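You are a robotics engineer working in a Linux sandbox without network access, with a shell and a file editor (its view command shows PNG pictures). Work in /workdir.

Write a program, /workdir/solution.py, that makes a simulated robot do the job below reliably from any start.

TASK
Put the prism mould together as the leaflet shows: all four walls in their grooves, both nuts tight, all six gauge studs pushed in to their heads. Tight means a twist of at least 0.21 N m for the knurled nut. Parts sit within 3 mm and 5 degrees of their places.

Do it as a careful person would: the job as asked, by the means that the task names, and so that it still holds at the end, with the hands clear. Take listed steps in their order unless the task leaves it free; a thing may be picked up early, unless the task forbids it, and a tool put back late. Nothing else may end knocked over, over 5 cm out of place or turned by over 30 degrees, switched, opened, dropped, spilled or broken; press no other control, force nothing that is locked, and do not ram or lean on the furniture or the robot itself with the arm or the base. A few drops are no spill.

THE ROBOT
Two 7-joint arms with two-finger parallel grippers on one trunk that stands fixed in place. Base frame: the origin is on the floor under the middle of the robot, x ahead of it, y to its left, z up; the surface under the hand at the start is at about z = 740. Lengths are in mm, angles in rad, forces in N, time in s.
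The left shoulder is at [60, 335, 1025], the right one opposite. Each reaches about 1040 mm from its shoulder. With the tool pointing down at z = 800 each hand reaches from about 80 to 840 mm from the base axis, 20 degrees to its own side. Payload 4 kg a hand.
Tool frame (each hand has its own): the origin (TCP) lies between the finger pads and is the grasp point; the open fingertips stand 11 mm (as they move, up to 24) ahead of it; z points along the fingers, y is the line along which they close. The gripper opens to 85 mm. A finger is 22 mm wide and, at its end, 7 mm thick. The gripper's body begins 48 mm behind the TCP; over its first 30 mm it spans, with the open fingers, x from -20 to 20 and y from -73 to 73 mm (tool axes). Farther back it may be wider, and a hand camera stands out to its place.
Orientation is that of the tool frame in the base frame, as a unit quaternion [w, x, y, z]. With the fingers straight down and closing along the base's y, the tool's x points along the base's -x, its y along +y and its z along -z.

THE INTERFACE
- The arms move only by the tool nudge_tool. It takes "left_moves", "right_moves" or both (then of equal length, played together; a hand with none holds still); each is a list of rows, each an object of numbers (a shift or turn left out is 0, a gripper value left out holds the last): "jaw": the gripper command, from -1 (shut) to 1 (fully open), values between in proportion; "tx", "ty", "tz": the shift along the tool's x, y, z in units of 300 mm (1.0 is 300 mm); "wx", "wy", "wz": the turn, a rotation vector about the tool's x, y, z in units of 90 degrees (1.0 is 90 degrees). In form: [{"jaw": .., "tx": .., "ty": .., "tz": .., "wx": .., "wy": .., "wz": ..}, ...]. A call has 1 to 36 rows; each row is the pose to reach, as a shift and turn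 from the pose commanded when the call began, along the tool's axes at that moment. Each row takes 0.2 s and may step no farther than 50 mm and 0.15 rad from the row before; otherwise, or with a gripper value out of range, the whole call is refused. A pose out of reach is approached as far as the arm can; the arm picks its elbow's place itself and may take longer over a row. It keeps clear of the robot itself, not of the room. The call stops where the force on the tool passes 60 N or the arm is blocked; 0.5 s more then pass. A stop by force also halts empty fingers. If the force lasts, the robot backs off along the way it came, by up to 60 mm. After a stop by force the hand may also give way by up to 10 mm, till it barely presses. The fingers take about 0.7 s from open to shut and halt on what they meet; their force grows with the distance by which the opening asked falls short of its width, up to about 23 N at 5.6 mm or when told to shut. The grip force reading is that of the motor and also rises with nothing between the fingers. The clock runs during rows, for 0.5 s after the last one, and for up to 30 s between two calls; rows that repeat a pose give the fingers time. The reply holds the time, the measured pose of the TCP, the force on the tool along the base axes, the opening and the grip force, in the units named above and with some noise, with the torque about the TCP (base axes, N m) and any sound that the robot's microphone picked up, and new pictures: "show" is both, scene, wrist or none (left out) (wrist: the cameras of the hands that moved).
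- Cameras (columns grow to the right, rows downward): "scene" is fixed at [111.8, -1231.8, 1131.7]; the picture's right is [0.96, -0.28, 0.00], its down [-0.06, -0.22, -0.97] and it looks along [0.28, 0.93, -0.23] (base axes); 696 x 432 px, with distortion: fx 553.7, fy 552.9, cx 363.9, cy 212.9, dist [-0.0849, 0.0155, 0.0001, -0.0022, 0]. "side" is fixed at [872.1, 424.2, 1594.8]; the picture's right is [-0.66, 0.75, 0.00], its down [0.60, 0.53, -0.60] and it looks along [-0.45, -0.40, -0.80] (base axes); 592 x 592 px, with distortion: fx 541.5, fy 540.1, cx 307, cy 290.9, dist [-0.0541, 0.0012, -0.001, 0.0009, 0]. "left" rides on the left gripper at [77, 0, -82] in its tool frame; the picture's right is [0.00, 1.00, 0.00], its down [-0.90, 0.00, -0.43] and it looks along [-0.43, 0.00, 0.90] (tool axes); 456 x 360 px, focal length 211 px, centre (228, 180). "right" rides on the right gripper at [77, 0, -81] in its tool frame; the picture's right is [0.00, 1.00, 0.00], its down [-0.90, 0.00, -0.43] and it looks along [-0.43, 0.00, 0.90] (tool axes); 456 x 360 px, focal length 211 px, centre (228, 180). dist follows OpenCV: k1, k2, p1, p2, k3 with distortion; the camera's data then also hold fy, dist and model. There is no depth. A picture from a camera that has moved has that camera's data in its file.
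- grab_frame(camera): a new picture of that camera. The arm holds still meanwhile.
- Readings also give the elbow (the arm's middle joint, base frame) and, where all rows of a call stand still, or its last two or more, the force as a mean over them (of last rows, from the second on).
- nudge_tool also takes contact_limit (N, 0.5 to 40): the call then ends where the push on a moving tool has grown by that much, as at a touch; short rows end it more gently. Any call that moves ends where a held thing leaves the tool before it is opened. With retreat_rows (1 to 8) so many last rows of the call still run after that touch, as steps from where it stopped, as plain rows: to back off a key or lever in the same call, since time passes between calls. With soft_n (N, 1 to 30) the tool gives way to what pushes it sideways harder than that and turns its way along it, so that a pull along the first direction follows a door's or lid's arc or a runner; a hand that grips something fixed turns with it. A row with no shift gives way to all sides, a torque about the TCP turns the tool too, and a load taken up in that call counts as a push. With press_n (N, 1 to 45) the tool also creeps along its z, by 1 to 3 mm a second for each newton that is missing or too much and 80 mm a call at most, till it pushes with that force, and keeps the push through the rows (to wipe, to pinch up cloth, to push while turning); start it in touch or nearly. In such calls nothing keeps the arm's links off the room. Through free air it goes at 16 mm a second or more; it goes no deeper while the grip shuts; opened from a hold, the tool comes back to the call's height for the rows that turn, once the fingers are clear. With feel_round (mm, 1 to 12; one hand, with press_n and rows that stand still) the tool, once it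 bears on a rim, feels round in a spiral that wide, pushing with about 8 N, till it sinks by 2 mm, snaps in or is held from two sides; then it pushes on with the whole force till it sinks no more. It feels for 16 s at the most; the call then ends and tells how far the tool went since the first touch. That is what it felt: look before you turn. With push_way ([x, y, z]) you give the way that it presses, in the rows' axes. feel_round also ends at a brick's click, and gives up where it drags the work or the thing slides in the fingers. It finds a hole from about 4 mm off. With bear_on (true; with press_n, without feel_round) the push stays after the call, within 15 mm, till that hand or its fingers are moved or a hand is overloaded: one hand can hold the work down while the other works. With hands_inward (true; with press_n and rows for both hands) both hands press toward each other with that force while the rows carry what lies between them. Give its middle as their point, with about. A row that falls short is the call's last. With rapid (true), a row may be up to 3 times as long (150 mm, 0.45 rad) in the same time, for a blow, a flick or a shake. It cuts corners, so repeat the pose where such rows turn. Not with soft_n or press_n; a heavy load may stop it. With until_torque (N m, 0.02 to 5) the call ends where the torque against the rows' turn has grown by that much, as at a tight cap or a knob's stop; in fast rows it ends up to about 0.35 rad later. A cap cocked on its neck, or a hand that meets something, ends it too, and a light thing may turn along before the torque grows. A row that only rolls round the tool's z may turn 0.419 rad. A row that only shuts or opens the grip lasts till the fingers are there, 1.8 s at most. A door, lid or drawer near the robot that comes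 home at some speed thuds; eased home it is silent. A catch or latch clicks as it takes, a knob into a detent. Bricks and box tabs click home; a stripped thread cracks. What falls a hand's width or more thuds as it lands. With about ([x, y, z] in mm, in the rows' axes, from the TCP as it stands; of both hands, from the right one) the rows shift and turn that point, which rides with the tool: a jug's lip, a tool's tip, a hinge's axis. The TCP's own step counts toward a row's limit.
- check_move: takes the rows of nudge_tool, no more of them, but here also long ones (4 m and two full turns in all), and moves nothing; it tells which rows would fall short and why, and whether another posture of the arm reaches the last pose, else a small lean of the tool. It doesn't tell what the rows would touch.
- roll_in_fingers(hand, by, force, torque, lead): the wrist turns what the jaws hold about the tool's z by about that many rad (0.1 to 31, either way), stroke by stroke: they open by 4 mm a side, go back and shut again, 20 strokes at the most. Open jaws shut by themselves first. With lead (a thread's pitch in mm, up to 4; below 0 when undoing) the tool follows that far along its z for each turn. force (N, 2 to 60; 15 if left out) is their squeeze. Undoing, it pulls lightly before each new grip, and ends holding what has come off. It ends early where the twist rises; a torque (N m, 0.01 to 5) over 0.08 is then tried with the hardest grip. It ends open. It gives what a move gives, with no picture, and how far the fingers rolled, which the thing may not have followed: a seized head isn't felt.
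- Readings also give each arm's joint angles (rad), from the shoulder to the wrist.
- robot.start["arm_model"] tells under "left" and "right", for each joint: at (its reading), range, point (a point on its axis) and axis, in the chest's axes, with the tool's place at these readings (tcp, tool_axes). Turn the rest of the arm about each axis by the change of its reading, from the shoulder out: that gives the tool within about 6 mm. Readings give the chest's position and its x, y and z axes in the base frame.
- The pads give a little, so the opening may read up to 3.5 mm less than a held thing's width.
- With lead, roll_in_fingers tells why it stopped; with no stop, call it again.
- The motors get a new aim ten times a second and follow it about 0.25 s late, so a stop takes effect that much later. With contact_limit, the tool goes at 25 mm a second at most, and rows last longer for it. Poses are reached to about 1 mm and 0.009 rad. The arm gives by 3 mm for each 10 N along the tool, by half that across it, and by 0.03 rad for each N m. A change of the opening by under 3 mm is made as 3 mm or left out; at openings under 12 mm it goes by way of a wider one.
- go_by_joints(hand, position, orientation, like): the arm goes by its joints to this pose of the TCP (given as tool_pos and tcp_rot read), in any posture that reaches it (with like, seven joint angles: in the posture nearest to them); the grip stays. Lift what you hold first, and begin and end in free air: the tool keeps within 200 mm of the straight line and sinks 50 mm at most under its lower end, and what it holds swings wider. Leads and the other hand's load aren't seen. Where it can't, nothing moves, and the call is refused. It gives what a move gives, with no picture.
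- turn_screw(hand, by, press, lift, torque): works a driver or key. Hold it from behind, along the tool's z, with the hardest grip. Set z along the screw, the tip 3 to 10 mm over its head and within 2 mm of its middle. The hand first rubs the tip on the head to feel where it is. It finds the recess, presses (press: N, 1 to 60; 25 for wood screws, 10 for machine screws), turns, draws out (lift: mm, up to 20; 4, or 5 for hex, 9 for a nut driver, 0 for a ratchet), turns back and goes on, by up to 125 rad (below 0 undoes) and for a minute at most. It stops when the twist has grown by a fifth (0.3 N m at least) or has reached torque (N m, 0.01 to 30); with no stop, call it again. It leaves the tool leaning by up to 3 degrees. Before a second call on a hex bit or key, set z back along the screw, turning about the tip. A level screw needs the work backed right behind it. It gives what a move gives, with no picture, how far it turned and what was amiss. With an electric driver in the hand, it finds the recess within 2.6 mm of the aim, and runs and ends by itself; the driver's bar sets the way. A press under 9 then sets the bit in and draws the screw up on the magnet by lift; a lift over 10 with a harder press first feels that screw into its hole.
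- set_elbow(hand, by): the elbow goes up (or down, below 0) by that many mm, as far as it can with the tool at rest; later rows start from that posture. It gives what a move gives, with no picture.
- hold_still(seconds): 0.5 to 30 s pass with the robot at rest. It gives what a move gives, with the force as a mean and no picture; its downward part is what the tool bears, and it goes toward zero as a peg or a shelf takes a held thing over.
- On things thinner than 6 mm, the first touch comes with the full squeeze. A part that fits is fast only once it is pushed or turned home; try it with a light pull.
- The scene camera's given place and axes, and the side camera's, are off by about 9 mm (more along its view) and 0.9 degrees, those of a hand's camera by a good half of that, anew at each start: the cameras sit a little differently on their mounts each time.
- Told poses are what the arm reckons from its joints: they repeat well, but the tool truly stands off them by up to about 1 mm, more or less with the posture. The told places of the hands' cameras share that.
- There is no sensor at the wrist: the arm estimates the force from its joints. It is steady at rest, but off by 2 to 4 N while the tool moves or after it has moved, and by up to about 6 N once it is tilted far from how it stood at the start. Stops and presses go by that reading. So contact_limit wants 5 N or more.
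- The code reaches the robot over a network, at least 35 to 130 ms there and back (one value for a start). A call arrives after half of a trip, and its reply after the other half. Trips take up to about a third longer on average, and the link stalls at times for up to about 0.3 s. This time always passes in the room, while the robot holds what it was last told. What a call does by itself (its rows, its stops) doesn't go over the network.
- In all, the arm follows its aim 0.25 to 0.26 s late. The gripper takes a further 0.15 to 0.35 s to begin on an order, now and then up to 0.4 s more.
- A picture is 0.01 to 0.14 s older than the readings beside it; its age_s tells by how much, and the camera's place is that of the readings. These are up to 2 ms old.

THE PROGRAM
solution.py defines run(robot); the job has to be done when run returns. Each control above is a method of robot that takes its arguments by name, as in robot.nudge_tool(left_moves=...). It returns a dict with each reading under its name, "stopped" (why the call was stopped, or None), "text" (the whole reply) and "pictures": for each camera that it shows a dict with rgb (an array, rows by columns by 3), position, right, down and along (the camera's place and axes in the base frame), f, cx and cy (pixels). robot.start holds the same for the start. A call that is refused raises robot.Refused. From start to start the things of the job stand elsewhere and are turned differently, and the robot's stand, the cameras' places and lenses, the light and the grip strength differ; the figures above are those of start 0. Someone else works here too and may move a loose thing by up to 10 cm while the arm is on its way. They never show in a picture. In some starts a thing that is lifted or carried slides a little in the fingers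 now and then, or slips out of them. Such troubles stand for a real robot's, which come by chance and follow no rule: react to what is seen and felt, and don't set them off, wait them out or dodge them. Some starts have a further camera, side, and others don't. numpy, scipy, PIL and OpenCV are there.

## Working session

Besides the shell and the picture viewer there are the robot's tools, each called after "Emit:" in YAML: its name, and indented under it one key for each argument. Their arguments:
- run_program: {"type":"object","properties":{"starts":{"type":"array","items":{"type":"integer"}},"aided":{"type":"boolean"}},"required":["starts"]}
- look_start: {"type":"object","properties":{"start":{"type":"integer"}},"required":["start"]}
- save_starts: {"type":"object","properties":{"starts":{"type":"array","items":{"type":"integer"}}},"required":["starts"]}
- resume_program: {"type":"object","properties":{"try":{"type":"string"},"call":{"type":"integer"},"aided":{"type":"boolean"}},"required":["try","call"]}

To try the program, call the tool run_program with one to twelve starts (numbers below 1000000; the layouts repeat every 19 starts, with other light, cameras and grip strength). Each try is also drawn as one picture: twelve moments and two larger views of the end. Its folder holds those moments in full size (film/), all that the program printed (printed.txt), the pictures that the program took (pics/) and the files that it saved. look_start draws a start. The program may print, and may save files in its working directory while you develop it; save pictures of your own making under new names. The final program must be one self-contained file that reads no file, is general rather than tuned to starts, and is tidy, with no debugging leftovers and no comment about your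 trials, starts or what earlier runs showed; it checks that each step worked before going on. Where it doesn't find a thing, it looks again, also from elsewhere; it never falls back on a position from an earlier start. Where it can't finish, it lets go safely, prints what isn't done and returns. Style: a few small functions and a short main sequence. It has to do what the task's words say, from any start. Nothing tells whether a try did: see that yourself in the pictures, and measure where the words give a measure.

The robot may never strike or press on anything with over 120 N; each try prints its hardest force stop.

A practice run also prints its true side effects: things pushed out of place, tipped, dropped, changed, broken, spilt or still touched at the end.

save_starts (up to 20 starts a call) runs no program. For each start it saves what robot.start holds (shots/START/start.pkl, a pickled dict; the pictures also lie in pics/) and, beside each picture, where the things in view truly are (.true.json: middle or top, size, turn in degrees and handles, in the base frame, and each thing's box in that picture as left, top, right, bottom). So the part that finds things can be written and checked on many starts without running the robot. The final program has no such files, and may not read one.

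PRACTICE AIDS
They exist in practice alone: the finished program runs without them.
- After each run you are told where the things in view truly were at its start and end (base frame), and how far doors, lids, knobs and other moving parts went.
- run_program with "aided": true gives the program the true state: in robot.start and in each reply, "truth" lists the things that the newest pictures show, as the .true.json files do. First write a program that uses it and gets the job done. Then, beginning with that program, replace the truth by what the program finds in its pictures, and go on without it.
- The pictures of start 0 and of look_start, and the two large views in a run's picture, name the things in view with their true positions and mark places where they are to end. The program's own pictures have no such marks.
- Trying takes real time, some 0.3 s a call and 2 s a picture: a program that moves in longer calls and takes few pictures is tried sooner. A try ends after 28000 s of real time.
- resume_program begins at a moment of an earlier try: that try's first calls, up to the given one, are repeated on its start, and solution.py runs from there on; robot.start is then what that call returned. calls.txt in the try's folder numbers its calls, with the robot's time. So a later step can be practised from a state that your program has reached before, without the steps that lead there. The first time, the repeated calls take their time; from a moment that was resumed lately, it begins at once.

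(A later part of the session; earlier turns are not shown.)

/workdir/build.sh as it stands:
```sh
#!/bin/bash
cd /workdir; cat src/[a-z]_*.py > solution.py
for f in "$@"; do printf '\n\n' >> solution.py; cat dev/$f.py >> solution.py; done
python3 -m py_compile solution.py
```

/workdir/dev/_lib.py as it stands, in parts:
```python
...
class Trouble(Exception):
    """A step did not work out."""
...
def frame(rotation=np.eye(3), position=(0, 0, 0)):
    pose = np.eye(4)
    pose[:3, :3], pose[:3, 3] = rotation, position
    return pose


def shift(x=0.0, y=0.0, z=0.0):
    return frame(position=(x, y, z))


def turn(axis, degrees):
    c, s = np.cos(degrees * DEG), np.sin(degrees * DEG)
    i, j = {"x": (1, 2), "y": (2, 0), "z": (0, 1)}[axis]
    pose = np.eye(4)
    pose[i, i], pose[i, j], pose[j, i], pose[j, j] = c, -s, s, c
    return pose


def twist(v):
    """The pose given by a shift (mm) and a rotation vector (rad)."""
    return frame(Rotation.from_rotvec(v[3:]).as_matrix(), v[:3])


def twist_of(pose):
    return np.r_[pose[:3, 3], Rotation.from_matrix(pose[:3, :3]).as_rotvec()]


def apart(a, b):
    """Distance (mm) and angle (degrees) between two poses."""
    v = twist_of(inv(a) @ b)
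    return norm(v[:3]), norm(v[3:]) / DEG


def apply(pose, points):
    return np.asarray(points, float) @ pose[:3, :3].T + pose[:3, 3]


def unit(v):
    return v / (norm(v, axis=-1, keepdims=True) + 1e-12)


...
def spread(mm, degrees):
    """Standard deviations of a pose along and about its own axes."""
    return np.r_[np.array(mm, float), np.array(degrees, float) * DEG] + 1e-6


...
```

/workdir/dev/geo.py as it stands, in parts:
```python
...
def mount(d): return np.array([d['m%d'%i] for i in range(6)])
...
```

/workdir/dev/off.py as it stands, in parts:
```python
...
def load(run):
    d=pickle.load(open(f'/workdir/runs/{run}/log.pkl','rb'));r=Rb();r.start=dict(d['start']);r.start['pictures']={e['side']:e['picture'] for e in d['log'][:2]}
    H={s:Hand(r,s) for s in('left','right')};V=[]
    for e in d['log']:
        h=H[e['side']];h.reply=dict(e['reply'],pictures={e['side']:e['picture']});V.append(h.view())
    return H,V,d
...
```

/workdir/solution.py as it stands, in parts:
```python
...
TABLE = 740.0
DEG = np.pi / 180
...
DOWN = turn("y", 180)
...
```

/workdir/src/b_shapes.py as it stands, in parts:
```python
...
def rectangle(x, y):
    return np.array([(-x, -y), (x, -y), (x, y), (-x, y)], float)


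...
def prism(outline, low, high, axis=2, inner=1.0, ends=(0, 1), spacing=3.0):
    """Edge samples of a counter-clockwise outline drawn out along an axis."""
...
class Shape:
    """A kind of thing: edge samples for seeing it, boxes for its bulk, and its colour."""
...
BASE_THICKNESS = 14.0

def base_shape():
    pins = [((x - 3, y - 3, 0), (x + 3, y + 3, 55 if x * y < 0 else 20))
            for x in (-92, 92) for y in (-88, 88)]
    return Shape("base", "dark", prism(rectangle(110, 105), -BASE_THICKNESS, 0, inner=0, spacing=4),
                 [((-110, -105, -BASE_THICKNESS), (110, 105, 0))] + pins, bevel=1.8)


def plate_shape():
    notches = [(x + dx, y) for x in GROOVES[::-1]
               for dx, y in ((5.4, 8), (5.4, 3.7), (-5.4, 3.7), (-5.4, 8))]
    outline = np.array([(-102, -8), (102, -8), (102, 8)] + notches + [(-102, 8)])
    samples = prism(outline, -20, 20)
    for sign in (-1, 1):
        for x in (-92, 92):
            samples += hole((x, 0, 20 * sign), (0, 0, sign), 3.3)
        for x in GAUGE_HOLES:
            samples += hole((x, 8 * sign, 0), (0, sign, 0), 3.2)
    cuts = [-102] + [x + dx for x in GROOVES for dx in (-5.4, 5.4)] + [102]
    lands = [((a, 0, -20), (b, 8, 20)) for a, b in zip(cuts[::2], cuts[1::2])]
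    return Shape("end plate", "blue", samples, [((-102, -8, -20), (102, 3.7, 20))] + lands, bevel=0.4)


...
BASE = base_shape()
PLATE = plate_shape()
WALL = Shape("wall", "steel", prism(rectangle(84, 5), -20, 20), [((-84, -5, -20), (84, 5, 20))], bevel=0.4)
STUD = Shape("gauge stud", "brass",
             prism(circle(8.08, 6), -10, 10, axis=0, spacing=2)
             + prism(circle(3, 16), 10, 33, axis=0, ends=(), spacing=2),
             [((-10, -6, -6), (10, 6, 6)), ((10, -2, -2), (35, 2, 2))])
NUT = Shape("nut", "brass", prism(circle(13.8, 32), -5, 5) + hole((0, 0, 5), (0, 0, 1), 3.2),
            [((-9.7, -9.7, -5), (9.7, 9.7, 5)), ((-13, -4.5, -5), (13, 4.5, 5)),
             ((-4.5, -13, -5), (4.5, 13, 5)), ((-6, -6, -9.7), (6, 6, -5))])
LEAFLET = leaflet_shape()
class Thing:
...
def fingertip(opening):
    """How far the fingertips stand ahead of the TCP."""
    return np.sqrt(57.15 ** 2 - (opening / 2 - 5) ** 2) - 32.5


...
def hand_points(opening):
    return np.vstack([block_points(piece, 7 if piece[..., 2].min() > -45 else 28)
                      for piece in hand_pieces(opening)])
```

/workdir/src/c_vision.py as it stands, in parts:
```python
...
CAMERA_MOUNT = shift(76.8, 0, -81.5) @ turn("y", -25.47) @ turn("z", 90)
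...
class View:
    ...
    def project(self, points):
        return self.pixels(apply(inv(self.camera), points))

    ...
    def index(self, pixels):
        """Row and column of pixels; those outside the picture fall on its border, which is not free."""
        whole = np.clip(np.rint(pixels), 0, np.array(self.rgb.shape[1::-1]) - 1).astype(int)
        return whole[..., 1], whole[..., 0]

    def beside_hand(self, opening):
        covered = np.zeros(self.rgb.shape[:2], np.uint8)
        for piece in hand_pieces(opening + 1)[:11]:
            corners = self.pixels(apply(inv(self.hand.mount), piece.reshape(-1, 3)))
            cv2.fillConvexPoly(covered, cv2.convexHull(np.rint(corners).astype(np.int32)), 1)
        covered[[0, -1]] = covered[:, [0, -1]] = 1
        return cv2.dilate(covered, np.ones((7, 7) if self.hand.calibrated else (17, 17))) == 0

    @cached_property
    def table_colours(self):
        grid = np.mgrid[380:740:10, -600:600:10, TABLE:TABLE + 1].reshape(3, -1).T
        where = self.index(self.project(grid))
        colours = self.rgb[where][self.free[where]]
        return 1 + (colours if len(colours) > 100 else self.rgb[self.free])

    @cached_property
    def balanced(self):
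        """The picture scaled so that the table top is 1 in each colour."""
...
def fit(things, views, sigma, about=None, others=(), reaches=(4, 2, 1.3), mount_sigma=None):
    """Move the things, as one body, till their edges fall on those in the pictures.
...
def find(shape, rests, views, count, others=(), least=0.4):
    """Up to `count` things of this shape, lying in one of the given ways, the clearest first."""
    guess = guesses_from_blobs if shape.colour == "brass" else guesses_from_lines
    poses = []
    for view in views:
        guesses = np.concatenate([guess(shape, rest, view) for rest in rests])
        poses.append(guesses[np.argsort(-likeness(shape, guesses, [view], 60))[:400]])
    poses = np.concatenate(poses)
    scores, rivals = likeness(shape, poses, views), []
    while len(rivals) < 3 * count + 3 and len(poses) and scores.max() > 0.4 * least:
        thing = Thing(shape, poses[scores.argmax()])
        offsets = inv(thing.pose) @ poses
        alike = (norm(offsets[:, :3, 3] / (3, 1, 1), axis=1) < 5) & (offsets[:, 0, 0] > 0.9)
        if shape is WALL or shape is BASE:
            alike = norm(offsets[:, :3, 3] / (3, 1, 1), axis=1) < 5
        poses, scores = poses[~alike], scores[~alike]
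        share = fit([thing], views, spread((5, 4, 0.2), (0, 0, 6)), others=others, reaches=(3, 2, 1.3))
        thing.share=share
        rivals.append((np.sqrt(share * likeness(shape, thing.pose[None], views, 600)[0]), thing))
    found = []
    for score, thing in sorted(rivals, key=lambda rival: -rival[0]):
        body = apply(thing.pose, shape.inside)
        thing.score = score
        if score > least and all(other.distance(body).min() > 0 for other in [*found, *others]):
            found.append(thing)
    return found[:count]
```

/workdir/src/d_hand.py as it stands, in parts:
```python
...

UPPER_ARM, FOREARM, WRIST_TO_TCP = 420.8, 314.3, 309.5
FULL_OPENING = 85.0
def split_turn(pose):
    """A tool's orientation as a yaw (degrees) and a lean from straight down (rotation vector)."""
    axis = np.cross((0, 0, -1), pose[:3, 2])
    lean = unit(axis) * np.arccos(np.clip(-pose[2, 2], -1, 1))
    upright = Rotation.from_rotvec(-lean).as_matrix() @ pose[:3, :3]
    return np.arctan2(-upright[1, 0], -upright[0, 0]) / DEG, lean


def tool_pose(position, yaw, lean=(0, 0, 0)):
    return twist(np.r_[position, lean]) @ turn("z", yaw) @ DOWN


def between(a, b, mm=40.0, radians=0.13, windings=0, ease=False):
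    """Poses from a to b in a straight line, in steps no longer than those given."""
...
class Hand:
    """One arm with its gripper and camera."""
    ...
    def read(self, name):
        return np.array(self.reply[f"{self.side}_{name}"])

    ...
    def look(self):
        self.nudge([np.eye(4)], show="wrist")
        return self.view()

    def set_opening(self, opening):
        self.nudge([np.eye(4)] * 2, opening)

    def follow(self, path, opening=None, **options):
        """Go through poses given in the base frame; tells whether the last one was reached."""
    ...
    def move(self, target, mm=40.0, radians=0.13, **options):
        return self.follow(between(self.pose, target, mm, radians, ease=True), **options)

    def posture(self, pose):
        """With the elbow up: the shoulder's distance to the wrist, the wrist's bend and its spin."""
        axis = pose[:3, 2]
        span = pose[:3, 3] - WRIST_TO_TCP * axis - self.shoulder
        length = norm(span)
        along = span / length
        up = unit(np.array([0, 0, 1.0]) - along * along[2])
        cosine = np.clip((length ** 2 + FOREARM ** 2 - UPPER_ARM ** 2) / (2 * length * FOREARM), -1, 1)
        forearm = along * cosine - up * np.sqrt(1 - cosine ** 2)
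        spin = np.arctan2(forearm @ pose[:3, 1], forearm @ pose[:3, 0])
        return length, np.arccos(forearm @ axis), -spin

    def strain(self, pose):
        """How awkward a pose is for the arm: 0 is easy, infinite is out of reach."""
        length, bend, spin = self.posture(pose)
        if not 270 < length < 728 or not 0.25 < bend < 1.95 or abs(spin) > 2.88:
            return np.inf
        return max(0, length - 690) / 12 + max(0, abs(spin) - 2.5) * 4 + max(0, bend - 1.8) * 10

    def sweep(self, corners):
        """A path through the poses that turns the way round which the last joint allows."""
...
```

```bash
cd /workdir
python3 - <<'EOF'
p='src/c_vision.py';s=open(p).read()
s=s.replace('''    @cached_property
    def table_colours''','''    def cover(self, thing):
        """Leave out the part of the picture that a thing takes up."""
        covered = np.zeros(self.free.shape, np.uint8)
        for box in thing.shape.boxes:
            corners = self.project(apply(thing.pose, list(itertools.product(*(box + [[-2], [2]]).T))))
            cv2.fillConvexPoly(covered, cv2.convexHull(np.rint(corners).astype(np.int32)), 1)
        self.free = self.free & (cv2.dilate(covered, np.ones((5, 5))) == 0)

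    @cached_property
    def table_colours''')
s=s.replace("        thing.share=share\n","")
open(p,'w').write(s)
p='src/b_shapes.py';s=open(p).read()
old=s[s.index('def base_shape'):s.index('def plate_shape')]
new='''def base_shape():
    samples = prism(rectangle(110, 105), -BASE_THICKNESS, 0, inner=0, spacing=4)
    boxes = [((-110, -105, -BASE_THICKNESS), (110, 105, 0))]
    for x, y in itertools.product((-92, 92), (-88, 88)):
        height = 55 if x * y < 0 else 20
        boxes.append(((x - 3, y - 3, 0), (x + 3, y + 3, height)))
    return Shape("base", "dark", samples, boxes, bevel=1.8)


'''
s=s.replace(old,new)
open(p,'w').write(s)
EOF
cat > src/e_bench.py <<'EOF'
# ---------------------------------------------------------------- knowing the table

RESTS = {BASE: [shift(z=TABLE + BASE_THICKNESS)], LEAFLET: [shift(z=TABLE + 132.7) @ turn("x", 59.3)],
         PLATE: [shift(z=TABLE + 20)], WALL: [shift(z=TABLE + 20), shift(z=TABLE + 26)],
         NUT: [shift(z=TABLE + 9.7)], STUD: [shift(z=TABLE + 7)]}
COUNTS = {LEAFLET: 1, PLATE: 2, WALL: 4, NUT: 2, STUD: 6}
MOUNT_PLAY = spread((5, 5, 5), (0.6, 0.6, 0.6))
OVER_ALL = TABLE + 95


class Bench:
    """The two hands and what is known of the things on the table."""

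    def __init__(self, robot):
        self.robot = robot
        self.hands = [Hand(robot, "right"), Hand(robot, "left")]
        self.things = []

    @property
    def base(self):
        return self.things[0]

    @property
    def mould(self):
        return [thing for thing in self.things if thing.placed]

    def loose(self, shape):
        return [thing for thing in self.things if thing.shape is shape and not thing.placed]

    def other(self, hand):
        return self.hands[hand is self.hands[0]]

    def clearance(self, points, but=None):
        """The least distance from the points to the table top or to a thing."""
        least = points[:, 2].min() - TABLE
        for thing in self.things:
            near = norm(points - thing.at, axis=1) < norm(thing.shape.boxes, axis=2).max() + 30
            if thing is not but and near.any():
                least = min(least, thing.distance(points[near]).min())
        return least


def carried_points(hand):
    """Points of the hand and of what it holds, in the tool's frame."""
    points = hand_points(hand.opening if hand.held else FULL_OPENING)
    if hand.held:
        points = np.vstack([points, apply(inv(hand.grip), hand.held.shape.samples[:, :3])])
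    return points


def travel(bench, hand, target, opening=None):
    """Bring the tool to a pose over the top of everything, going round the leaflet if need be."""
    points = carried_points(hand)

    def raised(pose, floor):
        return hand.within_reach(shift(z=max(0, floor - apply(pose, points)[:, 2].min())) @ pose)

    def drawn_back(pose):
        return shift(x=min(0, 520 - pose[0, 3])) @ pose

    for floor, detour in ((OVER_ALL, False), (OVER_ALL, True), (OVER_ALL + 100, True)):
        start, end = raised(hand.pose, floor), raised(target, floor)
        corners = [start, drawn_back(start), drawn_back(end), end] if detour else [start, end]
        path = hand.sweep(corners)
        if min(bench.clearance(apply(pose, points), hand.held) for pose in path if pose[2, 3] >= min(start[2, 3], end[2, 3]) - 1) > 10:
            break
    else:
        raise Trouble("no free way for the hand")
    if not hand.follow(path + between(end, target, 25, ease=True), opening):
        raise Trouble("the arm did not get there: %s" % hand.reply["stopped"])


def take_over(bench, hand):
    """Get the other hand out of the way."""
    other = bench.other(hand)
    parking = tool_pose((380, other.sign * 520, 1060), other.sign * 80)
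    if apart(other.pose, parking)[0] > 20:
        travel(bench, other, parking, FULL_OPENING)


def view_of(bench, hand, point, distance, yaw):
    """A picture of a point from about the given distance and side."""
    outward = np.cross((0, 0, -1), unit(np.r_[(point - hand.shoulder)[:2], 0]))
    options = []
    for swing, lean in itertools.product((0, 20, -20, 40, -40, 70, -70), (0, 10, 20, 30, 40)):
        pose = tool_pose((0, 0, 0), yaw + swing, outward * lean * DEG)
        pose[:3, 3] = point - apply(pose @ CAMERA_MOUNT, unit(np.array([0, -0.33, 1])) * distance)
        if bench.clearance(apply(pose, carried_points(hand))) > 25:
            options.append((hand.strain(pose) + abs(swing) / 20 + lean / 10, len(options), pose))
    if not options or min(options)[0] == np.inf:
        return []
    travel(bench, hand, min(options)[2], None if hand.held else FULL_OPENING)
    return [hand.look()]


def overview(bench, hand, swing=0):
    """Pictures of the hand's half of the table."""
    take_over(bench, hand)
    stations = ((460, 430, 90), (720, 420, 40), (720, 130, 0), (430, 170, 90))
    return [view for x, y, yaw in stations
            for view in view_of(bench, hand, np.array([x, hand.sign * y, TABLE]), 385, hand.sign * (yaw + swing))]


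def find_base(views):
    """The base, seen by a camera that is not yet calibrated."""
    hand, trials = views[0].hand, []
    guesses = [thing for view in views for thing in find(BASE, RESTS[BASE], [view], 1, least=0.3)]
    for guess, quarter in itertools.product(sorted(guesses, key=lambda t: -t.score)[:4], (0, 90)):
        pose = guess.pose @ turn("z", quarter)
        share = fit([Thing(BASE, pose)], views, spread((10, 10, 0.3), (0, 0, 3)),
                    reaches=(10, 7, 5, 3, 2, 1.3), mount_sigma=MOUNT_PLAY)
        trials.append((share, len(trials), pose))
        hand.mount = CAMERA_MOUNT
    if not trials:
        raise Trouble("the base is not in sight")
    return Thing(BASE, max(trials)[2])


def calibrate(bench, hand):
    """Find how the camera sits on the hand by looking at the base from all sides."""
    views = [hand.first_view] + overview(bench, hand)
    base = find_base(views)
    for yaw in (20, 110, 200, 280):
        views += view_of(bench, hand, base.at, 290, hand.sign * yaw)
    share = fit([base], views, spread((10, 10, 0.3), (0, 0, 3)),
                reaches=(20, 14, 10, 7, 5, 3, 2, 1.3, 1.3), mount_sigma=MOUNT_PLAY)
    print("calibrate", hand.side, share, base.at)
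    if share < 0.8:
        raise Trouble("the pictures of the base do not agree")
    hand.calibrated = base.placed = True
    bench.things[:1] = [base]
    return views


def take_stock(bench, views, shapes):
    for shape in shapes:
        bench.things = [thing for thing in bench.things if thing not in bench.loose(shape)]
        missing = COUNTS[shape] - sum(thing.shape is shape for thing in bench.things)
        bench.things += find(shape, RESTS[shape], views, missing, bench.things, 0.55)


def survey(bench):
    views = [view for hand in bench.hands for view in calibrate(bench, hand)]
    take_stock(bench, views, COUNTS)


EOF
cat > src/f_handle.py <<'EOF'
# ---------------------------------------------------------------- picking up

WIDTHS = {PLATE: 16, WALL: 10, NUT: 27.6, STUD: 15}
GAP = 14


def grips(shape):
    """Ways to hold a part, as (cost, the tool's pose in the part's frame)."""
    reach = shift(z=-fingertip(WIDTHS[shape]))
    if shape is NUT:
        return [(0, shift(z=-6) @ turn("z", yaw) @ DOWN @ reach) for yaw in range(0, 360, 20)]
    ways = []
    for yaw, pitch in itertools.product((0, 180), (0, 8, -8, 16, -16, 24, -24)):
        lean = turn("y", pitch) @ turn("z", yaw) @ DOWN
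        if shape is STUD:
            tip = shift(-4, 0, -4.7 + 11 * np.sin(abs(pitch) * DEG))
            ways.append((abs(pitch) / 8 + (yaw == 0) * STUD_SIDE, tip @ lean @ reach))
        else:
            for slide in (0, 12, -12, 24, -24):
                ways.append((abs(pitch) / 8 + abs(slide) / 5, shift(slide, 0, 6) @ lean @ shift(z=14) @ reach))
    return ways


STUD_SIDE = 1


def effort(bench, hand, part, tool, rise):
    """What it costs to have the opened hand at a part; infinite if it cannot be there."""
    strain = max(hand.strain(tool), hand.strain(shift(z=rise) @ tool))
    if strain == np.inf:
        return strain
    points = apply(tool, hand_points(WIDTHS[part.shape] + GAP))
    room = bench.clearance(points[points[:, 2] > TABLE + 8], part)
    return strain + max(0, 6 - room) if room > 1 else np.inf


def plan(bench, parts, goals, rise):
    """The cheapest (part, hand, grip, goal) that takes one of the parts to one of the goals."""
    options = []
    for hand, (cost, grip) in itertools.product(bench.hands, grips(parts[0].shape)):
        if parts[0].shape is NUT:
            ends = [(price + effort(bench, hand, parts[0], goal @ turn("z", yaw) @ grip, rise), k, goal @ turn("z", yaw))
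                    for k, (price, goal) in enumerate(goals) for yaw in (0, 90, 180, 270)]
        else:
            ends = [(price + effort(bench, hand, parts[0], goal @ grip, rise), k, goal) for k, (price, goal) in enumerate(goals)]
        price, k, goal = min(ends, key=lambda end: end[0])
        if price < np.inf:
            options += [(cost + price + effort(bench, hand, part, part.pose @ grip, 30), part, hand, grip, goal)
                        for part in parts]
    best = min(options, key=lambda option: option[0], default=(np.inf,))
    print("plan", parts[0].shape.name, best[0])
    return best[1:] if best[0] < np.inf else None


def pick(bench, hand, part, grip):
    take_over(bench, hand)
    travel(bench, hand, hand.within_reach(shift(z=75) @ part.pose @ grip), FULL_OPENING)
    before, view = part.pose, hand.look()
    share = fit([part], [view], spread((4, 4, 4 if part.shape is WALL else 0.3), (0, 0, 6)), others=bench.things,
                reaches=(7, 4, 2, 1.3))
    print("close look", share, np.round(twist_of(inv(before) @ part.pose), 2))
    if share < 0.4:
        raise Trouble(f"the {part.shape.name} is no longer where it was")
    width = WIDTHS[part.shape]
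    target = part.pose @ grip
    hand.move(shift(z=35) @ target, opening=width + GAP)
    hand.settle(shift(z=35) @ target, 0.5)
    if not hand.move(target, 5, contact_limit=10):
        raise Trouble("the fingers met something")
    hand.settle(target, 0.4)
    hand.set_opening(0)
    print("gripped", hand.opening, hand.read("gripper_force"))
    if not width - 5 < hand.opening < width + 3:
        raise Trouble(f"the fingers missed the {part.shape.name}")
    hand.held, hand.grip = part, inv(part.pose) @ hand.pose
    see_held(hand, hand.look())
    hand.move(hand.within_reach(shift(z=30) @ hand.pose), 8)
    see_held(hand, hand.look())


def see_held(hand, view):
    """Measure how the part sits in the fingers."""
    part = hand.held
    part.pose = view.tool @ inv(hand.grip)
    deep = 2 if part.shape in (PLATE, WALL) else 0.7
    share = fit([part], [view], spread((2, 1, deep), (0.1, 1.5, 1)), about=view.tool @ shift(z=12), reaches=(6, 3, 2, 1.3))
    grip = inv(part.pose) @ view.tool
    v = twist_of(inv(grip) @ hand.grip)
    print("held", round(share, 2), np.round(np.r_[v[:3], v[3:] / DEG], 2), hand.opening, hand.force)
    hand.grip = grip
    view.cover(part)


def see_mould(bench, views):
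    before = bench.base.pose
    group = [thing for thing in bench.mould if thing.shape in (BASE, PLATE)]
    share = fit(group, views, spread((3, 3, 0.4), (0.1, 0.1, 1)), others=bench.things, reaches=(5, 3, 2, 1.3))
    for thing in bench.mould:
        if thing not in group:
            thing.pose = bench.base.pose @ inv(before) @ thing.pose
    v = twist_of(inv(before) @ bench.base.pose)
    print("mould", round(share, 2), np.round(np.r_[v[:3], v[3:] / DEG], 2))


def align(bench, hand, local, views):
    """Bring the held part to a pose given in the base's frame, by sight."""
    for _ in range(5):
        hand.settle(bench.base.pose @ local @ hand.grip, 0.3)
        view = hand.look()
        see_held(hand, view)
        views.append(view)
        see_mould(bench, views)
        v = twist_of(inv(bench.base.pose @ local) @ hand.held.pose)
        print("align", np.round(np.r_[v[:3], v[3:] / DEG], 2))
        if norm(v[:3]) < 0.3 and norm(v[3:]) < 0.25 * DEG:
            return


def let_go(bench, hand):
    part = hand.held
    part.pose = hand.pose @ inv(hand.grip)
    hand.held = None
    hand.set_opening(WIDTHS[part.shape] + GAP)
    hand.move(hand.within_reach(shift(z=45) @ hand.pose), 15)


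EOF
python3 - <<'EOF'
p='/workdir/src/d_hand.py';s=open(p).read()
s=s.replace('''    def posture(self''','''    def settle(self, target, tolerance):
        """Go to a pose nearby and take out the error that the arm leaves."""
        for _ in range(4):
            distance, angle = apart(self.pose, target)
            print("   settle", round(distance, 2), round(angle, 2))
            if distance < tolerance and angle < 0.6 * tolerance:
                return
            if not self.follow(between(self.pose, target, 10, 0.05) + [target]):
                raise Trouble("the arm is held up: %s" % self.reply["stopped"])

    def within_reach(self, pose):
        """The pose, leaned away from the shoulder as far as it takes to reach it."""
        outward = np.cross((0, 0, -1), unit(np.r_[(pose[:3, 3] - self.shoulder)[:2], 0]))
        for lean in range(45):
            leaned = frame(twist(np.r_[0, 0, 0, outward * lean * DEG])[:3, :3] @ pose[:3, :3], pose[:3, 3])
            if self.posture(leaned)[0] < LONGEST_SPAN:
                break
        return leaned

    def posture(self''')
s=s.replace("UPPER_ARM, FOREARM, WRIST_TO_TCP = 420.8, 314.3, 309.5","UPPER_ARM, FOREARM, WRIST_TO_TCP, LONGEST_SPAN = 420.8, 314.3, 309.5, 728.0")
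s=s.replace("270 < length < 728","270 < length < LONGEST_SPAN")
open(p,'w').write(s)
EOF
cat > dev/log.py <<'EOF'
import pickle,traceback
np.set_printoptions(precision=2,suppress=True,linewidth=200)
_log=open("dbg.txt","w")
_state=dict(n=0,t=0,calls=0)
def print(*a): _log.write("%4d %6.1f "%(_state['calls'],_state['t'])+" ".join(("%.2f"%x if isinstance(x,float) else str(x)) for x in a)+"\n");_log.flush()
_views=open('views.pkl','wb')
_view=Hand.view
def _logged_view(self):
    pickle.dump(dict(side=self.side,mount=self.mount,cal=self.calibrated,held=self.held and self.held.shape.name,grip=self.grip,
      things=[(t.shape.name,t.pose,t.placed) for t in _state['bench'].things] if 'bench' in _state else [],
      reply={k:v for k,v in self.reply.items() if k not in('pictures','arm_model','truth')},picture=self.reply['pictures'][self.side]),_views);_views.flush()
    print('  view',_state['n'],self.side);_state['n']+=1
    return _view(self)
Hand.view=_logged_view
_binit=Bench.__init__
class _Spy:
    def __init__(s,robot): s._r=robot;s.start=robot.start;s.Refused=robot.Refused
    def __getattr__(s,name):
        f=getattr(s._r,name)
        def g(**k):
            r=f(**k);_state['calls']+=1;_state['t']=r.get('time',0)
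            extra=[l for l in r['text'].split('\n') if l and not l.startswith(('left_','right_','chest','time','Pictures','truth'))]
            if r.get('stopped') or name!='nudge_tool' or any(x in k for x in('contact_limit','press_n','soft_n')) or any('ound' in l for l in extra):
                side=k.get('hand') or ('left' if 'left_moves' in k else 'right')
                print('  >',name,{a:b for a,b in k.items() if 'moves' not in a},np.array(r[side+'_tool_pos']),'F',np.array(r[side+'_ft_force']),'M',np.array(r[side+'_moment']),r[side+'_grip_width'],' / '.join(extra)[:400])
            return r
        return g
def _init(self,robot):
    pickle.dump({k:v for k,v in robot.start.items() if k not in('pictures','truth')},open('start.pkl','wb'))
    _binit(self,_Spy(robot));_state['bench']=self
Bench.__init__=_init
def dump_bench(bench,name):
    pickle.dump(dict(calls=_state['calls'],things=[(t.shape.name,t.pose,t.placed) for t in bench.things],hands={h.side:(h.mount,h.offsets,h.first_view.table_colours) for h in bench.hands}),open(name,'wb'))
EOF
cat > dev/t_first.py <<'EOF'
def insert(bench,shape,locals_,rise,side):
    goals=[(0,bench.base.pose@l) for l in locals_]
    p=plan(bench,bench.loose(shape),goals,rise+3)
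    if not p: print('NO PLAN');return None
    part,hand,grip,goal=p;local=inv(bench.base.pose)@goal
    print('==',shape.name,hand.side,part.at,np.round(split_turn(part.pose@grip)[0]),split_turn(part.pose@grip)[1]/DEG)
    pick(bench,hand,part,grip)
    travel(bench,hand,bench.base.pose@shift(*side,rise+12)@local@hand.grip)
    v=hand.look();see_held(hand,v);views=[v];see_mould(bench,views)
    hand.move(bench.base.pose@shift(z=rise+12)@local@hand.grip,15)
    align(bench,hand,shift(z=rise+2.5)@local,views)
    ok=hand.move(bench.base.pose@shift(z=-3 if shape is not NUT else rise-6)@local@hand.grip,2,contact_limit=7)
    v=hand.look();see_held(hand,v)
    e=twist_of(inv(bench.base.pose@local)@part.pose);print('after insert',ok,e[:3],e[3:]/DEG)
    return part,hand,local,e
def run(robot):
    bench=Bench(robot)
    try:
        survey(bench)
        for t in bench.things: print(t.shape.name,t.at,t.score if hasattr(t,'score') else '')
        dump_bench(bench,'b0.pkl')
        for k in (0,180):
            l=turn('z',k)@shift(0,-88,20)
            part,hand,local,e=insert(bench,PLATE,[l],55,l[:2,3]/88*25)
            if e[2]>5: return
            let_go(bench,hand);part.placed=True;part.pose=bench.base.pose@local
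            hand.look()
        dump_bench(bench,'b1.pkl')
        l=shift(92,-88,49.7)
        part,hand,local,e=insert(bench,NUT,[l],15,(0,25))
        for k in range(5):
            hand.reply=bench.robot.roll_in_fingers(hand=hand.side,by=25.0,force=15,torque=0.3,lead=1.0)
            hand.look()
            if 'twist' in hand.reply['text']: break
    except Exception: print(traceback.format_exc())
EOF
./build.sh log t_first && python3 -c "
import json;print(json.load(open('/workdir/shots/0/pics/000_side.true.json'))['things'][:2])"
```

```text
[{'name': 'mould base', 'centre': [492.0, -17.0, 774.0], 'size': [210.0, 220.0, 69.0], 'yaw': -88.0, 'tilt': 0, 'foot_top_z': [740.0, 809.0], 'box': [185, 248, 345, 383]}, {'name': 'end plate', 'centre': [552.0, -210.0, 760.0], 'size': [16.0, 204.0, 40.0], 'yaw': 87.0, 'tilt': 0, 'foot_top_z': [740.0, 780.0], 'box': [126, 236, 217, 312]}]
```

Emit:
run_program:
  starts: [0,4,13]

```text
start 0: the program ran to its end; ended at 180 s after 83 calls; force stops 0; side effects: mould end0 is still touched; picture: runs/005_start0/film.png
truly, at the start (base frame, mm): mould base middle [492.0, -17.0, 774.0], turned -88.0 degrees; end plate middle [552.0, -210.0, 760.0], turned 87.0 degrees; end plate middle [470.0, 179.0, 760.0], turned -90.0 degrees; mould wall middle [465.0, 327.0, 766.0], turned -92.0 degrees; mould wall middle [673.0, 160.0, 760.0], turned -119.0 degrees; mould wall middle [360.0, 302.0, 760.0], turned 78.0 degrees; mould wall middle [393.0, 131.0, 760.0], turned 178.0 degrees; gauge stud middle [365.0, -246.0, 747.0], turned -53.0 degrees; gauge stud middle [449.0, -301.0, 747.0], turned -105.0 degrees; gauge stud middle [529.0, -279.0, 747.0], turned -72.0 degrees; gauge stud middle [380.0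, -312.0, 747.0], turned -55.0 degrees; gauge stud middle [483.0, -385.0, 747.0], turned -87.0 degrees; gauge stud middle [648.0, -294.0, 747.0], turned -68.0 degrees; knurled nut middle [612.0, -398.0, 747.0], turned -148.0 degrees; knurled nut middle [396.0, -456.0, 747.0], turned -120.0 degrees; wooden holder middle [540.0, 325.0, 748.0], turned -92.0 degrees
truly, at the end (base frame, mm): mould base middle [492.0, -17.0, 774.0], turned -88.0 degrees; end plate middle [493.0, 72.0, 812.0], turned 92.0 degrees; end plate middle [470.0, 179.0, 760.0], turned -90.0 degrees; mould wall middle [465.0, 327.0, 766.0], turned -92.0 degrees; mould wall middle [673.0, 160.0, 760.0], turned -119.0 degrees; mould wall middle [360.0, 302.0, 760.0], turned 78.0 degrees; mould wall middle [393.0, 131.0, 760.0], turned 178.0 degrees; gauge stud middle [365.0, -246.0, 747.0], turned -53.0 degrees; gauge stud middle [449.0, -301.0, 747.0], turned -105.0 degrees; gauge stud middle [529.0, -279.0, 747.0], turned -72.0 degrees; gauge stud middle [380.0, -312.0, 747.0], turned -55.0 degrees; gauge stud middle [483.0, -385.0, 747.0], turned -87.0 degrees; gauge stud middle [648.0, -294.0, 747.0], turned -68.0 degrees; knurled nut middle [612.0, -398.0, 747.0], turned -148.0 degrees; knurled nut middle [396.0, -456.0, 747.0], turned -120.0 degrees; wooden holder middle [540.0, 325.0, 748.0], turned -92.0 degrees

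start 4: the program ran to its end; ended at 682 s after 177 calls; force stops 0; side effects: none; picture: runs/005_start4/film.png
truly, at the start (base frame, mm): mould base middle [534.0, -59.0, 774.0], turned 91.0 degrees; end plate middle [554.0, -209.0, 760.0], turned -91.0 degrees; end plate middle [634.0, 102.0, 760.0], turned -101.0 degrees; mould wall middle [364.0, 114.0, 760.0], turned 103.0 degrees; mould wall middle [555.0, 335.0, 766.0], turned -87.0 degrees; mould wall middle [434.0, 275.0, 760.0], turned -88.0 degrees; mould wall middle [589.0, 180.0, 760.0], turned 168.0 degrees; gauge stud middle [415.0, -265.0, 747.0], turned -70.0 degrees; gauge stud middle [620.0, -297.0, 747.0], turned -126.0 degrees; gauge stud middle [491.0, -296.0, 747.0], turned -106.0 degrees; gauge stud middle [373.0, -395.0, 747.0], turned -98.0 degrees; gauge stud middle [465.0, -401.0, 747.0], turned -91.0 degrees; gauge stud middle [563.0, -334.0, 747.0], turned -113.0 degrees; knurled nut middle [520.0, -461.0, 747.0], turned -44.0 degrees; knurled nut middle [362.0, -223.0, 747.0], turned -118.0 degrees; wooden holder middle [580.0, 336.0, 748.0], turned -87.0 degrees
truly, at the end (base frame, mm): mould base middle [534.0, -59.0, 774.0], turned 91.0 degrees; end plate middle [536.0, -147.0, 774.0], turned -88.0 degrees; end plate middle [531.0, 28.0, 774.0], turned 91.0 degrees; mould wall middle [364.0, 114.0, 760.0], turned 103.0 degrees; mould wall middle [555.0, 335.0, 766.0], turned -87.0 degrees; mould wall middle [434.0, 275.0, 760.0], turned -88.0 degrees; mould wall middle [589.0, 180.0, 760.0], turned 168.0 degrees; gauge stud middle [415.0, -265.0, 747.0], turned -70.0 degrees; gauge stud middle [620.0, -297.0, 747.0], turned -126.0 degrees;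 gauge stud middle [491.0, -296.0, 747.0], turned -106.0 degrees; gauge stud middle [373.0, -395.0, 747.0], turned -98.0 degrees; gauge stud middle [465.0, -401.0, 747.0], turned -91.0 degrees; gauge stud middle [563.0, -334.0, 747.0], turned -113.0 degrees; knurled nut middle [520.0, -461.0, 747.0], turned -44.0 degrees; knurled nut middle [628.0, -145.0, 801.0], turned 155.0 degrees; leaflet middle [884.0, 93.0, 873.0], turned -88.0 degrees

start 13: the program ran to its end; ended at 254 s after 132 calls; force stops 0; side effects: none; picture: runs/005_start13/film.png
truly, at the start (base frame, mm): mould base middle [569.0, -7.0, 774.0], turned 17.0 degrees; end plate middle [514.0, -204.0, 760.0], turned -103.0 degrees; end plate middle [518.0, 182.0, 760.0], turned 86.0 degrees; mould wall middle [360.0, 316.0, 760.0], turned 108.0 degrees; mould wall middle [722.0, 307.0, 760.0], turned 84.0 degrees; mould wall middle [543.0, 300.0, 766.0], turned -90.0 degrees; mould wall middle [593.0, 300.0, 766.0], turned -90.0 degrees; gauge stud middle [359.0, -284.0, 747.0], turned -89.0 degrees; gauge stud middle [358.0, -212.0, 747.0], turned -62.0 degrees; gauge stud middle [446.0, -277.0, 747.0], turned -95.0 degrees; gauge stud middle [403.0, -302.0, 747.0], turned -96.0 degrees; gauge stud middle [514.0, -293.0, 747.0], turned -66.0 degrees; gauge stud middle [669.0, -392.0, 747.0], turned -58.0 degrees; knurled nut middle [656.0, -217.0, 747.0], turned 41.0 degrees; knurled nut middle [559.0, -476.0, 747.0], turned 19.0 degrees; wooden holder middle [518.0, 300.0, 748.0], turned -90.0 degrees
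truly, at the end (base frame, mm): mould base middle [569.0, -7.0, 774.0], turned 17.0 degrees; end plate middle [485.0, -32.0, 774.0], turned -163.0 degrees; end plate middle [654.0, 19.0, 774.0], turned 17.0 degrees; mould wall middle [360.0, 316.0, 760.0], turned 108.0 degrees; mould wall middle [722.0, 307.0, 760.0], turned 84.0 degrees; mould wall middle [543.0, 300.0, 766.0], turned -90.0 degrees; mould wall middle [593.0, 300.0, 766.0], turned -90.0 degrees; gauge stud middle [359.0, -284.0, 747.0], turned -89.0 degrees; gauge stud middle [358.0, -212.0, 747.0], turned -62.0 degrees; gauge stud middle [446.0, -277.0, 747.0], turned -95.0 degrees; gauge stud middle [403.0, -302.0, 747.0], turned -96.0 degrees; gauge stud middle [514.0, -293.0, 747.0], turned -66.0 degrees; gauge stud middle [669.0, -392.0, 747.0], turned -58.0 degrees; knurled nut middle [656.0, -217.0, 747.0], turned 41.0 degrees; knurled nut middle [559.0, -476.0, 747.0], turned 19.0 degrees; wooden holder middle [518.0, 300.0, 748.0], turned -90.0 degrees
```

```bash
cd /workdir; tail -n +38 runs/005_start0/dbg.txt | grep -v "view " | cut -c1-330
```

```text
  35   87.7 == end plate right [ 551.92 -208.12  760.15] 177.00 [ 0. -0.  0.]
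  39  129.8 close look 0.93 [ 0.36  0.   -0.1  -0.    0.    0.  ]
  40  131.3    settle 1.39 0.09
  41  132.2    settle 0.95 0.16
  42  133.2    settle 0.66 0.44
  43  134.2    settle 0.95 0.42
  45  137.7   > nudge_tool {'contact_limit': 10} [ 551.6 -209.2  776. ] F [0.6 0.2 1.1] M [-0.16  0.13 -0.01] 30.00 right joints allow a turn about the tool's z of: [3.665, -4.189]
  45  137.7    settle 0.52 0.16
  46  138.6    settle 0.56 0.44
  47  139.6    settle 1.05 0.16
  48  140.5    settle 0.54 0.16
  50  142.8 gripped 16.00 22.9
  51  143.5 held 0.91 [0.3  0.14 0.38 0.   0.04 0.07] 16.00 [-0.7 -1.7  0.6]
  53  146.1 held 0.90 [ 0.08  0.01  0.04  0.   -0.13  0.02] 16.00 [-0.2 -0.1 -3.7]
  55  150.5 held 0.86 [-0.14  0.09  0.53  0.   -0.38 -0.03] 16.00 [-0.2  0.2 -4.7]
  55  150.5 mould 0.85 [-0.54 -2.46  0.39  0.   -0.04 -0.1 ]
  56  151.9    settle 9.92 0.29
  57  152.9    settle 0.80 0.29
  58  153.8    settle 0.11 0.47
  59  154.8    settle 0.57 0.40
  61  156.5 held 0.89 [-0.03  0.02 -0.14 -0.    0.17  0.  ] 16.00 [ 0.2 -0.4 -1.3]
  61  156.5 mould 0.90 [-0.24 -0.19  0.29 -0.01 -0.03 -0.04]
  61  156.5 align [ 0.54 -0.01  0.43 -0.29  0.51 -0.16]
  61  156.5    settle 0.88 0.65
  62  157.5    settle 0.53 0.46
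  63  158.6    settle 1.07 0.24
  64  159.5    settle 0.71 0.24
  66  161.2 held 0.88 [ 0.24  0.03 -0.25 -0.    0.11 -0.03] 16.00 [ 0.3  0.9 -2.9]
  66  161.2 mould 0.90 [ 0.08 -0.21  0.16 -0.   -0.    0.07]
  66  161.2 align [-0.25  0.29  0.14  0.21  0.47 -0.2 ]
  66  161.2    settle 0.57 0.47
  67  162.3    settle 0.67 0.39
  68  163.2    settle 0.28 0.57
  69  164.2    settle 0.22 0.30
  71  165.9 held 0.90 [-0.08  0.01  0.02 -0.    0.    0.02] 16.00 [ 0.9  0.6 -2. ]
  71  165.9 mould 0.89 [-0.18 -0.01  0.14 -0.02 -0.01 -0.04]
  71  165.9 align [-0.05 -0.27 -0.15  0.1  -0.04  0.29]
  71  165.9    settle 0.38 0.32
  72  166.9    settle 0.38 0.32
  73  167.9    settle 0.40 0.29
  74  168.9    settle 0.94 0.29
  76  170.6 held 0.91 [ 0.07  0.    0.03 -0.    0.02  0.01] 16.00 [ 0.7 -0.4 -3.6]
  76  170.6 mould 0.89 [-0.08  0.01  0.09 -0.02  0.   -0.01]
  76  170.6 align [-0.01  0.1  -0.    0.13 -0.03  0.29]
  76  170.6    settle 0.26 0.32
  77  171.6    settle 0.94 0.32
  78  172.6    settle 0.43 0.44
  79  173.7    settle 0.53 0.07
  81  175.4 held 0.89 [-0.22 -0.02  0.18  0.   -0.24  0.01] 16.00 [-0.2 -0.2 -3. ]
  81  175.4 mould 0.90 [ 0.03 -0.02  0.05 -0.02  0.    0.02]
  81  175.4 align [ 0.21 -0.41 -0.17  0.   -0.27  0.07]
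  82  179.1   > nudge_tool {'contact_limit': 7} [491.2  72.7 828.6] F [ 0.9 -0.6  0.9] M [0.03 0.12 0.06] 16.00 right joints allow a turn about the tool's z of: [2.793, -4.363] / stopped in row 14 (right hand): the force on the tool changed by as much as was asked; the commanded pose now lies on the row's line, as far along as t
  83  179.8 held 0.63 [ 2.79 -0.26  2.09 -0.   -6.07  0.01] 16.00 [ 0.2 -2.1  1.5]
  83  179.8 after insert False [-0.59  0.56 33.83] [ 0.02 -5.83 -0.01]
```

```bash
cd /workdir && tail -n +38 runs/005_start4/dbg.txt | grep -v "view \|settle" | cut -c1-420; tail -12 runs/005_start13/dbg.txt | cut -c1-300
```

```text
  35   91.4 == end plate right [ 553.8  -208.85  759.56] 179.00 [-0.  0.  0.]
  39  133.4 close look 0.95 [ 0.65 -0.57 -0.08 -0.   -0.    0.  ]
  45  141.9   > nudge_tool {'contact_limit': 10} [ 554.6 -209.   775.3] F [0.9 4.  0.2] M [-0.57  0.11  0.18] 30.00 right joints allow a turn about the tool's z of: [3.665, -4.189]
  50  147.7 gripped 16.00 22.9
  51  148.6 held 0.90 [-0.74  0.2   0.03 -0.    0.05 -0.15] 16.00 [ 0.6  2.5 -0.7]
  53  151.3 held 0.91 [-0.11  0.08  0.05 -0.01  0.04 -0.11] 16.00 [-0.7  1.5 -4.7]
  55  154.8 held 0.90 [ 0.04 -0.12  0.06 -0.01 -0.09  0.06] 16.00 [ 1.2  1.4 -2.3]
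  55  154.8 mould 0.64 [ 0.53 -1.31 -0.34 -0.02 -0.05 -0.05]
  61  161.4 held 0.87 [-0.01  0.04 -0.04  0.    0.04 -0.04] 16.00 [-0.5  2.7 -2.5]
  61  161.4 mould 0.71 [-0.26  0.43 -0.35 -0.02 -0.05  0.11]
  61  161.4 align [ 0.19 -1.02  0.21  0.1   0.18 -0.18]
  66  166.6 held 0.90 [ 0.05 -0.01  0.02  0.   -0.   -0.01] 16.00 [-0.5  0.2 -3.7]
  66  166.6 mould 0.73 [ 0.04  0.11 -0.23 -0.01 -0.04  0.05]
  66  166.6 align [ 0.67  0.28  0.13 -0.47 -0.14  0.29]
  71  171.8 held 0.88 [ 0.    0.01  0.03  0.01 -0.03 -0.01] 16.00 [ 0.9  2.9 -3.4]
  71  171.8 mould 0.73 [ 0.02  0.09 -0.17 -0.01 -0.02  0.03]
  71  171.8 align [ 0.01 -0.28 -0.29  0.04 -0.11 -0.24]
  76  177.0 held 0.89 [ 0.01 -0.01 -0.01  0.   -0.02 -0.01] 16.00 [ 0.5  3.5 -3.8]
  76  177.0 mould 0.74 [-0.01  0.13 -0.07 -0.   -0.01  0.02]
  76  177.0 align [ 0.39 -1.09  0.66  0.11 -0.02 -0.27]
  81  182.3 held 0.87 [-0.06  0.03 -0.08  0.    0.07 -0.04] 16.00 [-0.7  0.  -3.8]
  81  182.3 mould 0.75 [-0.02  0.07 -0.03  0.   -0.01  0.02]
  81  182.3 align [ 0.14 -0.15 -0.14  0.17  0.27 -0.2 ]
  82  186.5   > nudge_tool {'contact_limit': 7} [ 535.3 -146.8  816.1] F [0.1 1.2 0.2] M [-0.2   0.    0.13] 16.00 right joints allow a turn about the tool's z of: [3.491, -4.189]
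  83  190.5   > nudge_tool {'contact_limit': 7} [ 535.7 -147.3  789.8] F [1.7 1.  1. ] M [-0.08  0.23  0.13] 16.00 right joints allow a turn about the tool's z of: [3.491, -4.189] / stopped in row 16 (right hand): the force on the tool changed by as much as was asked; the commanded pose now lies on the row's line, as far along as the tool got
  84  191.4 held 0.82 [ 0.1  -0.01 -0.34  0.01  0.43 -0.01] 16.00 [1.5 1.1 0.7]
  84  191.4 after insert False [ 0.3  -0.32  0.45] [-0.36 -0.42  0.21]
  87  195.4 plan end plate 0.14
  87  195.4 == end plate left [633.84 102.27 759.53] 169.00 [-0. -0. -0.]
  90  206.5 close look 0.96 [ 0.16 -0.72  0.11 -0.    0.   -0.  ]
  96  214.8   > nudge_tool {'contact_limit': 10} [633.8 101.1 775.2] F [-1.  -0.5  0.1] M [ 0.14 -0.21 -0.08] 29.60 left joints allow a turn about the tool's z of: [3.665, -3.491]
 101  220.7 gripped 16.00 23.3
 102  221.5 held 0.85 [-0.41  0.73 -0.03  0.    0.17  0.08] 16.00 [-1.   0.   0.4]
 104  224.3 held 0.85 [-0.07  0.    0.14 -0.   -0.08  0.05] 16.00 [ 0.3 -1.  -3.5]
 107  232.7 held 0.88 [ 0.34 -0.02 -0.46 -0.    0.26 -0.02] 16.00 [-1.5 -0.7 -2.2]
 107  232.7 mould 0.90 [-0.38  0.19  0.39 -0.05  0.02  0.03]
 113  239.7 held 0.88 [-0.18  0.09 -0.26  0.    0.07 -0.01] 16.00 [-0.9 -1.5 -2.4]
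 113  239.7 mould 0.90 [-0.13  0.51  0.28 -0.04  0.07 -0.07]
 113  239.7 align [-0.18  0.1  -0.04 -0.01 -0.21 -0.12]
 114  243.9   > nudge_tool {'contact_limit': 7} [530.4  28.3 815. ] F [ 0.6  0.6 -2. ] M [ 0.    0.05 -0.07] 16.00 left joints allow a turn about the tool's z of: [1.222, -6.283]
 115  247.7   > nudge_tool {'contact_limit': 7} [530.1  28.2 789.8] F [-1.4  1.8  4.1] M [ 0.04 -0.06 -0.05] 16.00 left joints allow a turn about the tool's z of: [1.222, -6.283]
 116  248.6 held 0.82 [-0.05 -0.04 -0.02 -0.    0.26  0.21] 16.00 [-1.3  1.8  4.1]
 116  248.6 after insert True [ 0.61 -0.03  0.76] [-0.1  -0.04 -0.01]
 119  253.4 plan nut 0.00
 119  253.4 == nut right [ 362.85 -223.33  749.64] 60.00 [-0.  0.  0.]
 123  267.5 close look 0.77 [-0.44 -0.11 -0.03 -0.   -0.    0.12]
 129  276.0   > nudge_tool {'contact_limit': 10} [ 362.3 -222.3  767.9] F [1.1 1.2 0.2] M [-0.23  0.23  0.04] 41.20 right joints allow a turn about the tool's z of: [1.92, -6.283]
 134  281.8 gripped 27.90 23.1
 135  282.6 held 0.78 [-0.84  0.05  0.71 -0.    1.55 -0.  ] 27.90 [2.2 2.2 0.4]
 137  285.4 held 0.80 [-0.51  0.05  0.57 -0.    0.    0.  ] 27.90 [-0.3  1.6 -2. ]
 139  291.0 held 0.64 [-0.    0.11 -0.07 -0.   -0.79 -0.  ] 27.90 [-1.   0.9 -0.7]
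 139  291.0 mould 0.93 [ 0.71 -1.4  -0.64  0.   -0.07  0.16]
 145  297.8 held 0.80 [ 0.57  0.03  0.04 -0.   -1.09  0.  ] 27.90 [-0.2  1.8 -1.1]
 145  297.8 mould 0.90 [-0.21  0.18 -0.41  0.03 -0.05 -0.03]
 145  297.8 align [ 0.15 -1.05  0.42  1.11 -0.62  0.2 ]
 150  303.2 held 0.80 [ 0.06  0.01  0.12 -0.   -0.5   0.  ] 27.90 [ 0.3  0.2 -1. ]
 150  303.2 mould 0.90 [-0.03  0.04 -0.09  0.05 -0.01  0.01]
 150  303.2 align [ 0.72 -0.34  0.45  0.37 -0.23  0.3 ]
 155  308.7 held 0.82 [ 0.07 -0.09  0.1  -0.   -0.42  0.  ] 27.90 [-0.4  0.5 -2.8]
 155  308.7 mould 0.89 [-0.01  0.04 -0.03  0.02  0.01  0.01]
 155  308.7 align [ 0.22 -0.15  0.51  0.25 -0.31 -0.21]
 160  314.2 held 0.82 [-0.01  0.02  0.1  -0.   -0.14 -0.  ] 27.90 [-0.7  3.6 -0.3]
 160  314.2 mould 0.91 [-0.02  0.03 -0.02  0.01  0.02  0.01]
 160  314.2 align [-0.15 -0.01 -0.33  0.32 -0.39 -0.22]
 165  319.8 held 0.82 [-0.04  0.01  0.08 -0.   -0.   -0.  ] 27.90 [ 1.8  2.5 -2.2]
 165  319.8 mould 0.92 [ 0.01  0.03 -0.04  0.01  0.01  0.  ]
 165  319.8 align [ 0.21 -0.09 -0.15 -0.16 -0.28  0.29]
 166  322.4   > nudge_tool {'contact_limit': 7} [ 628.4 -144.4  830.9] F [-0.5  1.5  1.4] M [-0.29 -0.04  0.15] 27.90 right joints allow a turn about the tool's z of: [2.793, -4.538]
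 167  323.3 held 0.82 [ 0.03 -0.08 -0.04 -0.    0.38 -0.  ] 27.90 [-0.5  1.6  1.3]
 167  323.3 after insert True [ 0.16 -0.31  9.32] [ 0.1   0.27 -0.17]
 168  385.9   > roll_in_fingers {'hand': 'right', 'by': 25.0, 'force': 15, 'torque': 0.3, 'lead': 1.0} [ 627.9 -144.9  828. ] F [-1.   2.3  0.2] M [-0.43 -0.21 -0.03] 42.40 fingers rolled: 15.01 / strokes: 6
 170  446.6   > roll_in_fingers {'hand': 'right', 'by': 25.0, 'force': 15, 'torque': 0.3, 'lead': 1.0} [ 627.8 -144.7  826.1] F [ 0.4  0.9 -0.2] M [-0.17 -0.05  0.05] 41.60 fingers rolled: 12.566 / strokes: 5
 172  525.8   > roll_in_fingers {'hand': 'right', 'by': 25.0, 'force': 15, 'torque': 0.3, 'lead': 1.0} [ 627.9 -144.8  824.1] F [0.1 1.7 0.2] M [-0.46  0.01  0.09] 41.60 fingers rolled: 13.753 / strokes: 7
 174  606.1   > roll_in_fingers {'hand': 'right', 'by': 25.0, 'force': 15, 'torque': 0.3, 'lead': 1.0} [ 627.4 -144.4  824.2] F [ 0.7  1.7 -2. ] M [-0.35  0.09  0.04] 41.60 fingers rolled: 5.411 / strokes: 10
 176  680.6   > roll_in_fingers {'hand': 'right', 'by': 25.0, 'force': 15, 'torque': 0.3, 'lead': 1.0} [ 627.  -144.1  825.1] F [1.5 1.9 0.3] M [-0.44  0.13  0.1 ] 41.60 fingers rolled: 10.367 / strokes: 7
 129  250.3   view 38 right
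 129  250.3 held 0.87 [ 0.25  0.   -0.23  0.    0.1   0.07] 16.00 [-3.4  0.4 -4.7]
 129  250.3 after insert False [ 0.44 -0.1   1.36] [ 0.33 -0.14  0.12]
 132  254.1   view 39 right
 132  254.1 plan nut inf
 132  254.1 NO PLAN
 132  254.1 Traceback (most recent call last):
  File "solution.py", line 1027, in run
    part,hand,local,e=insert(bench,NUT,[l],15,(0,25))
    ^^^^^^^^^^^^^^^^^
TypeError: cannot unpack non-iterable NoneType object
```

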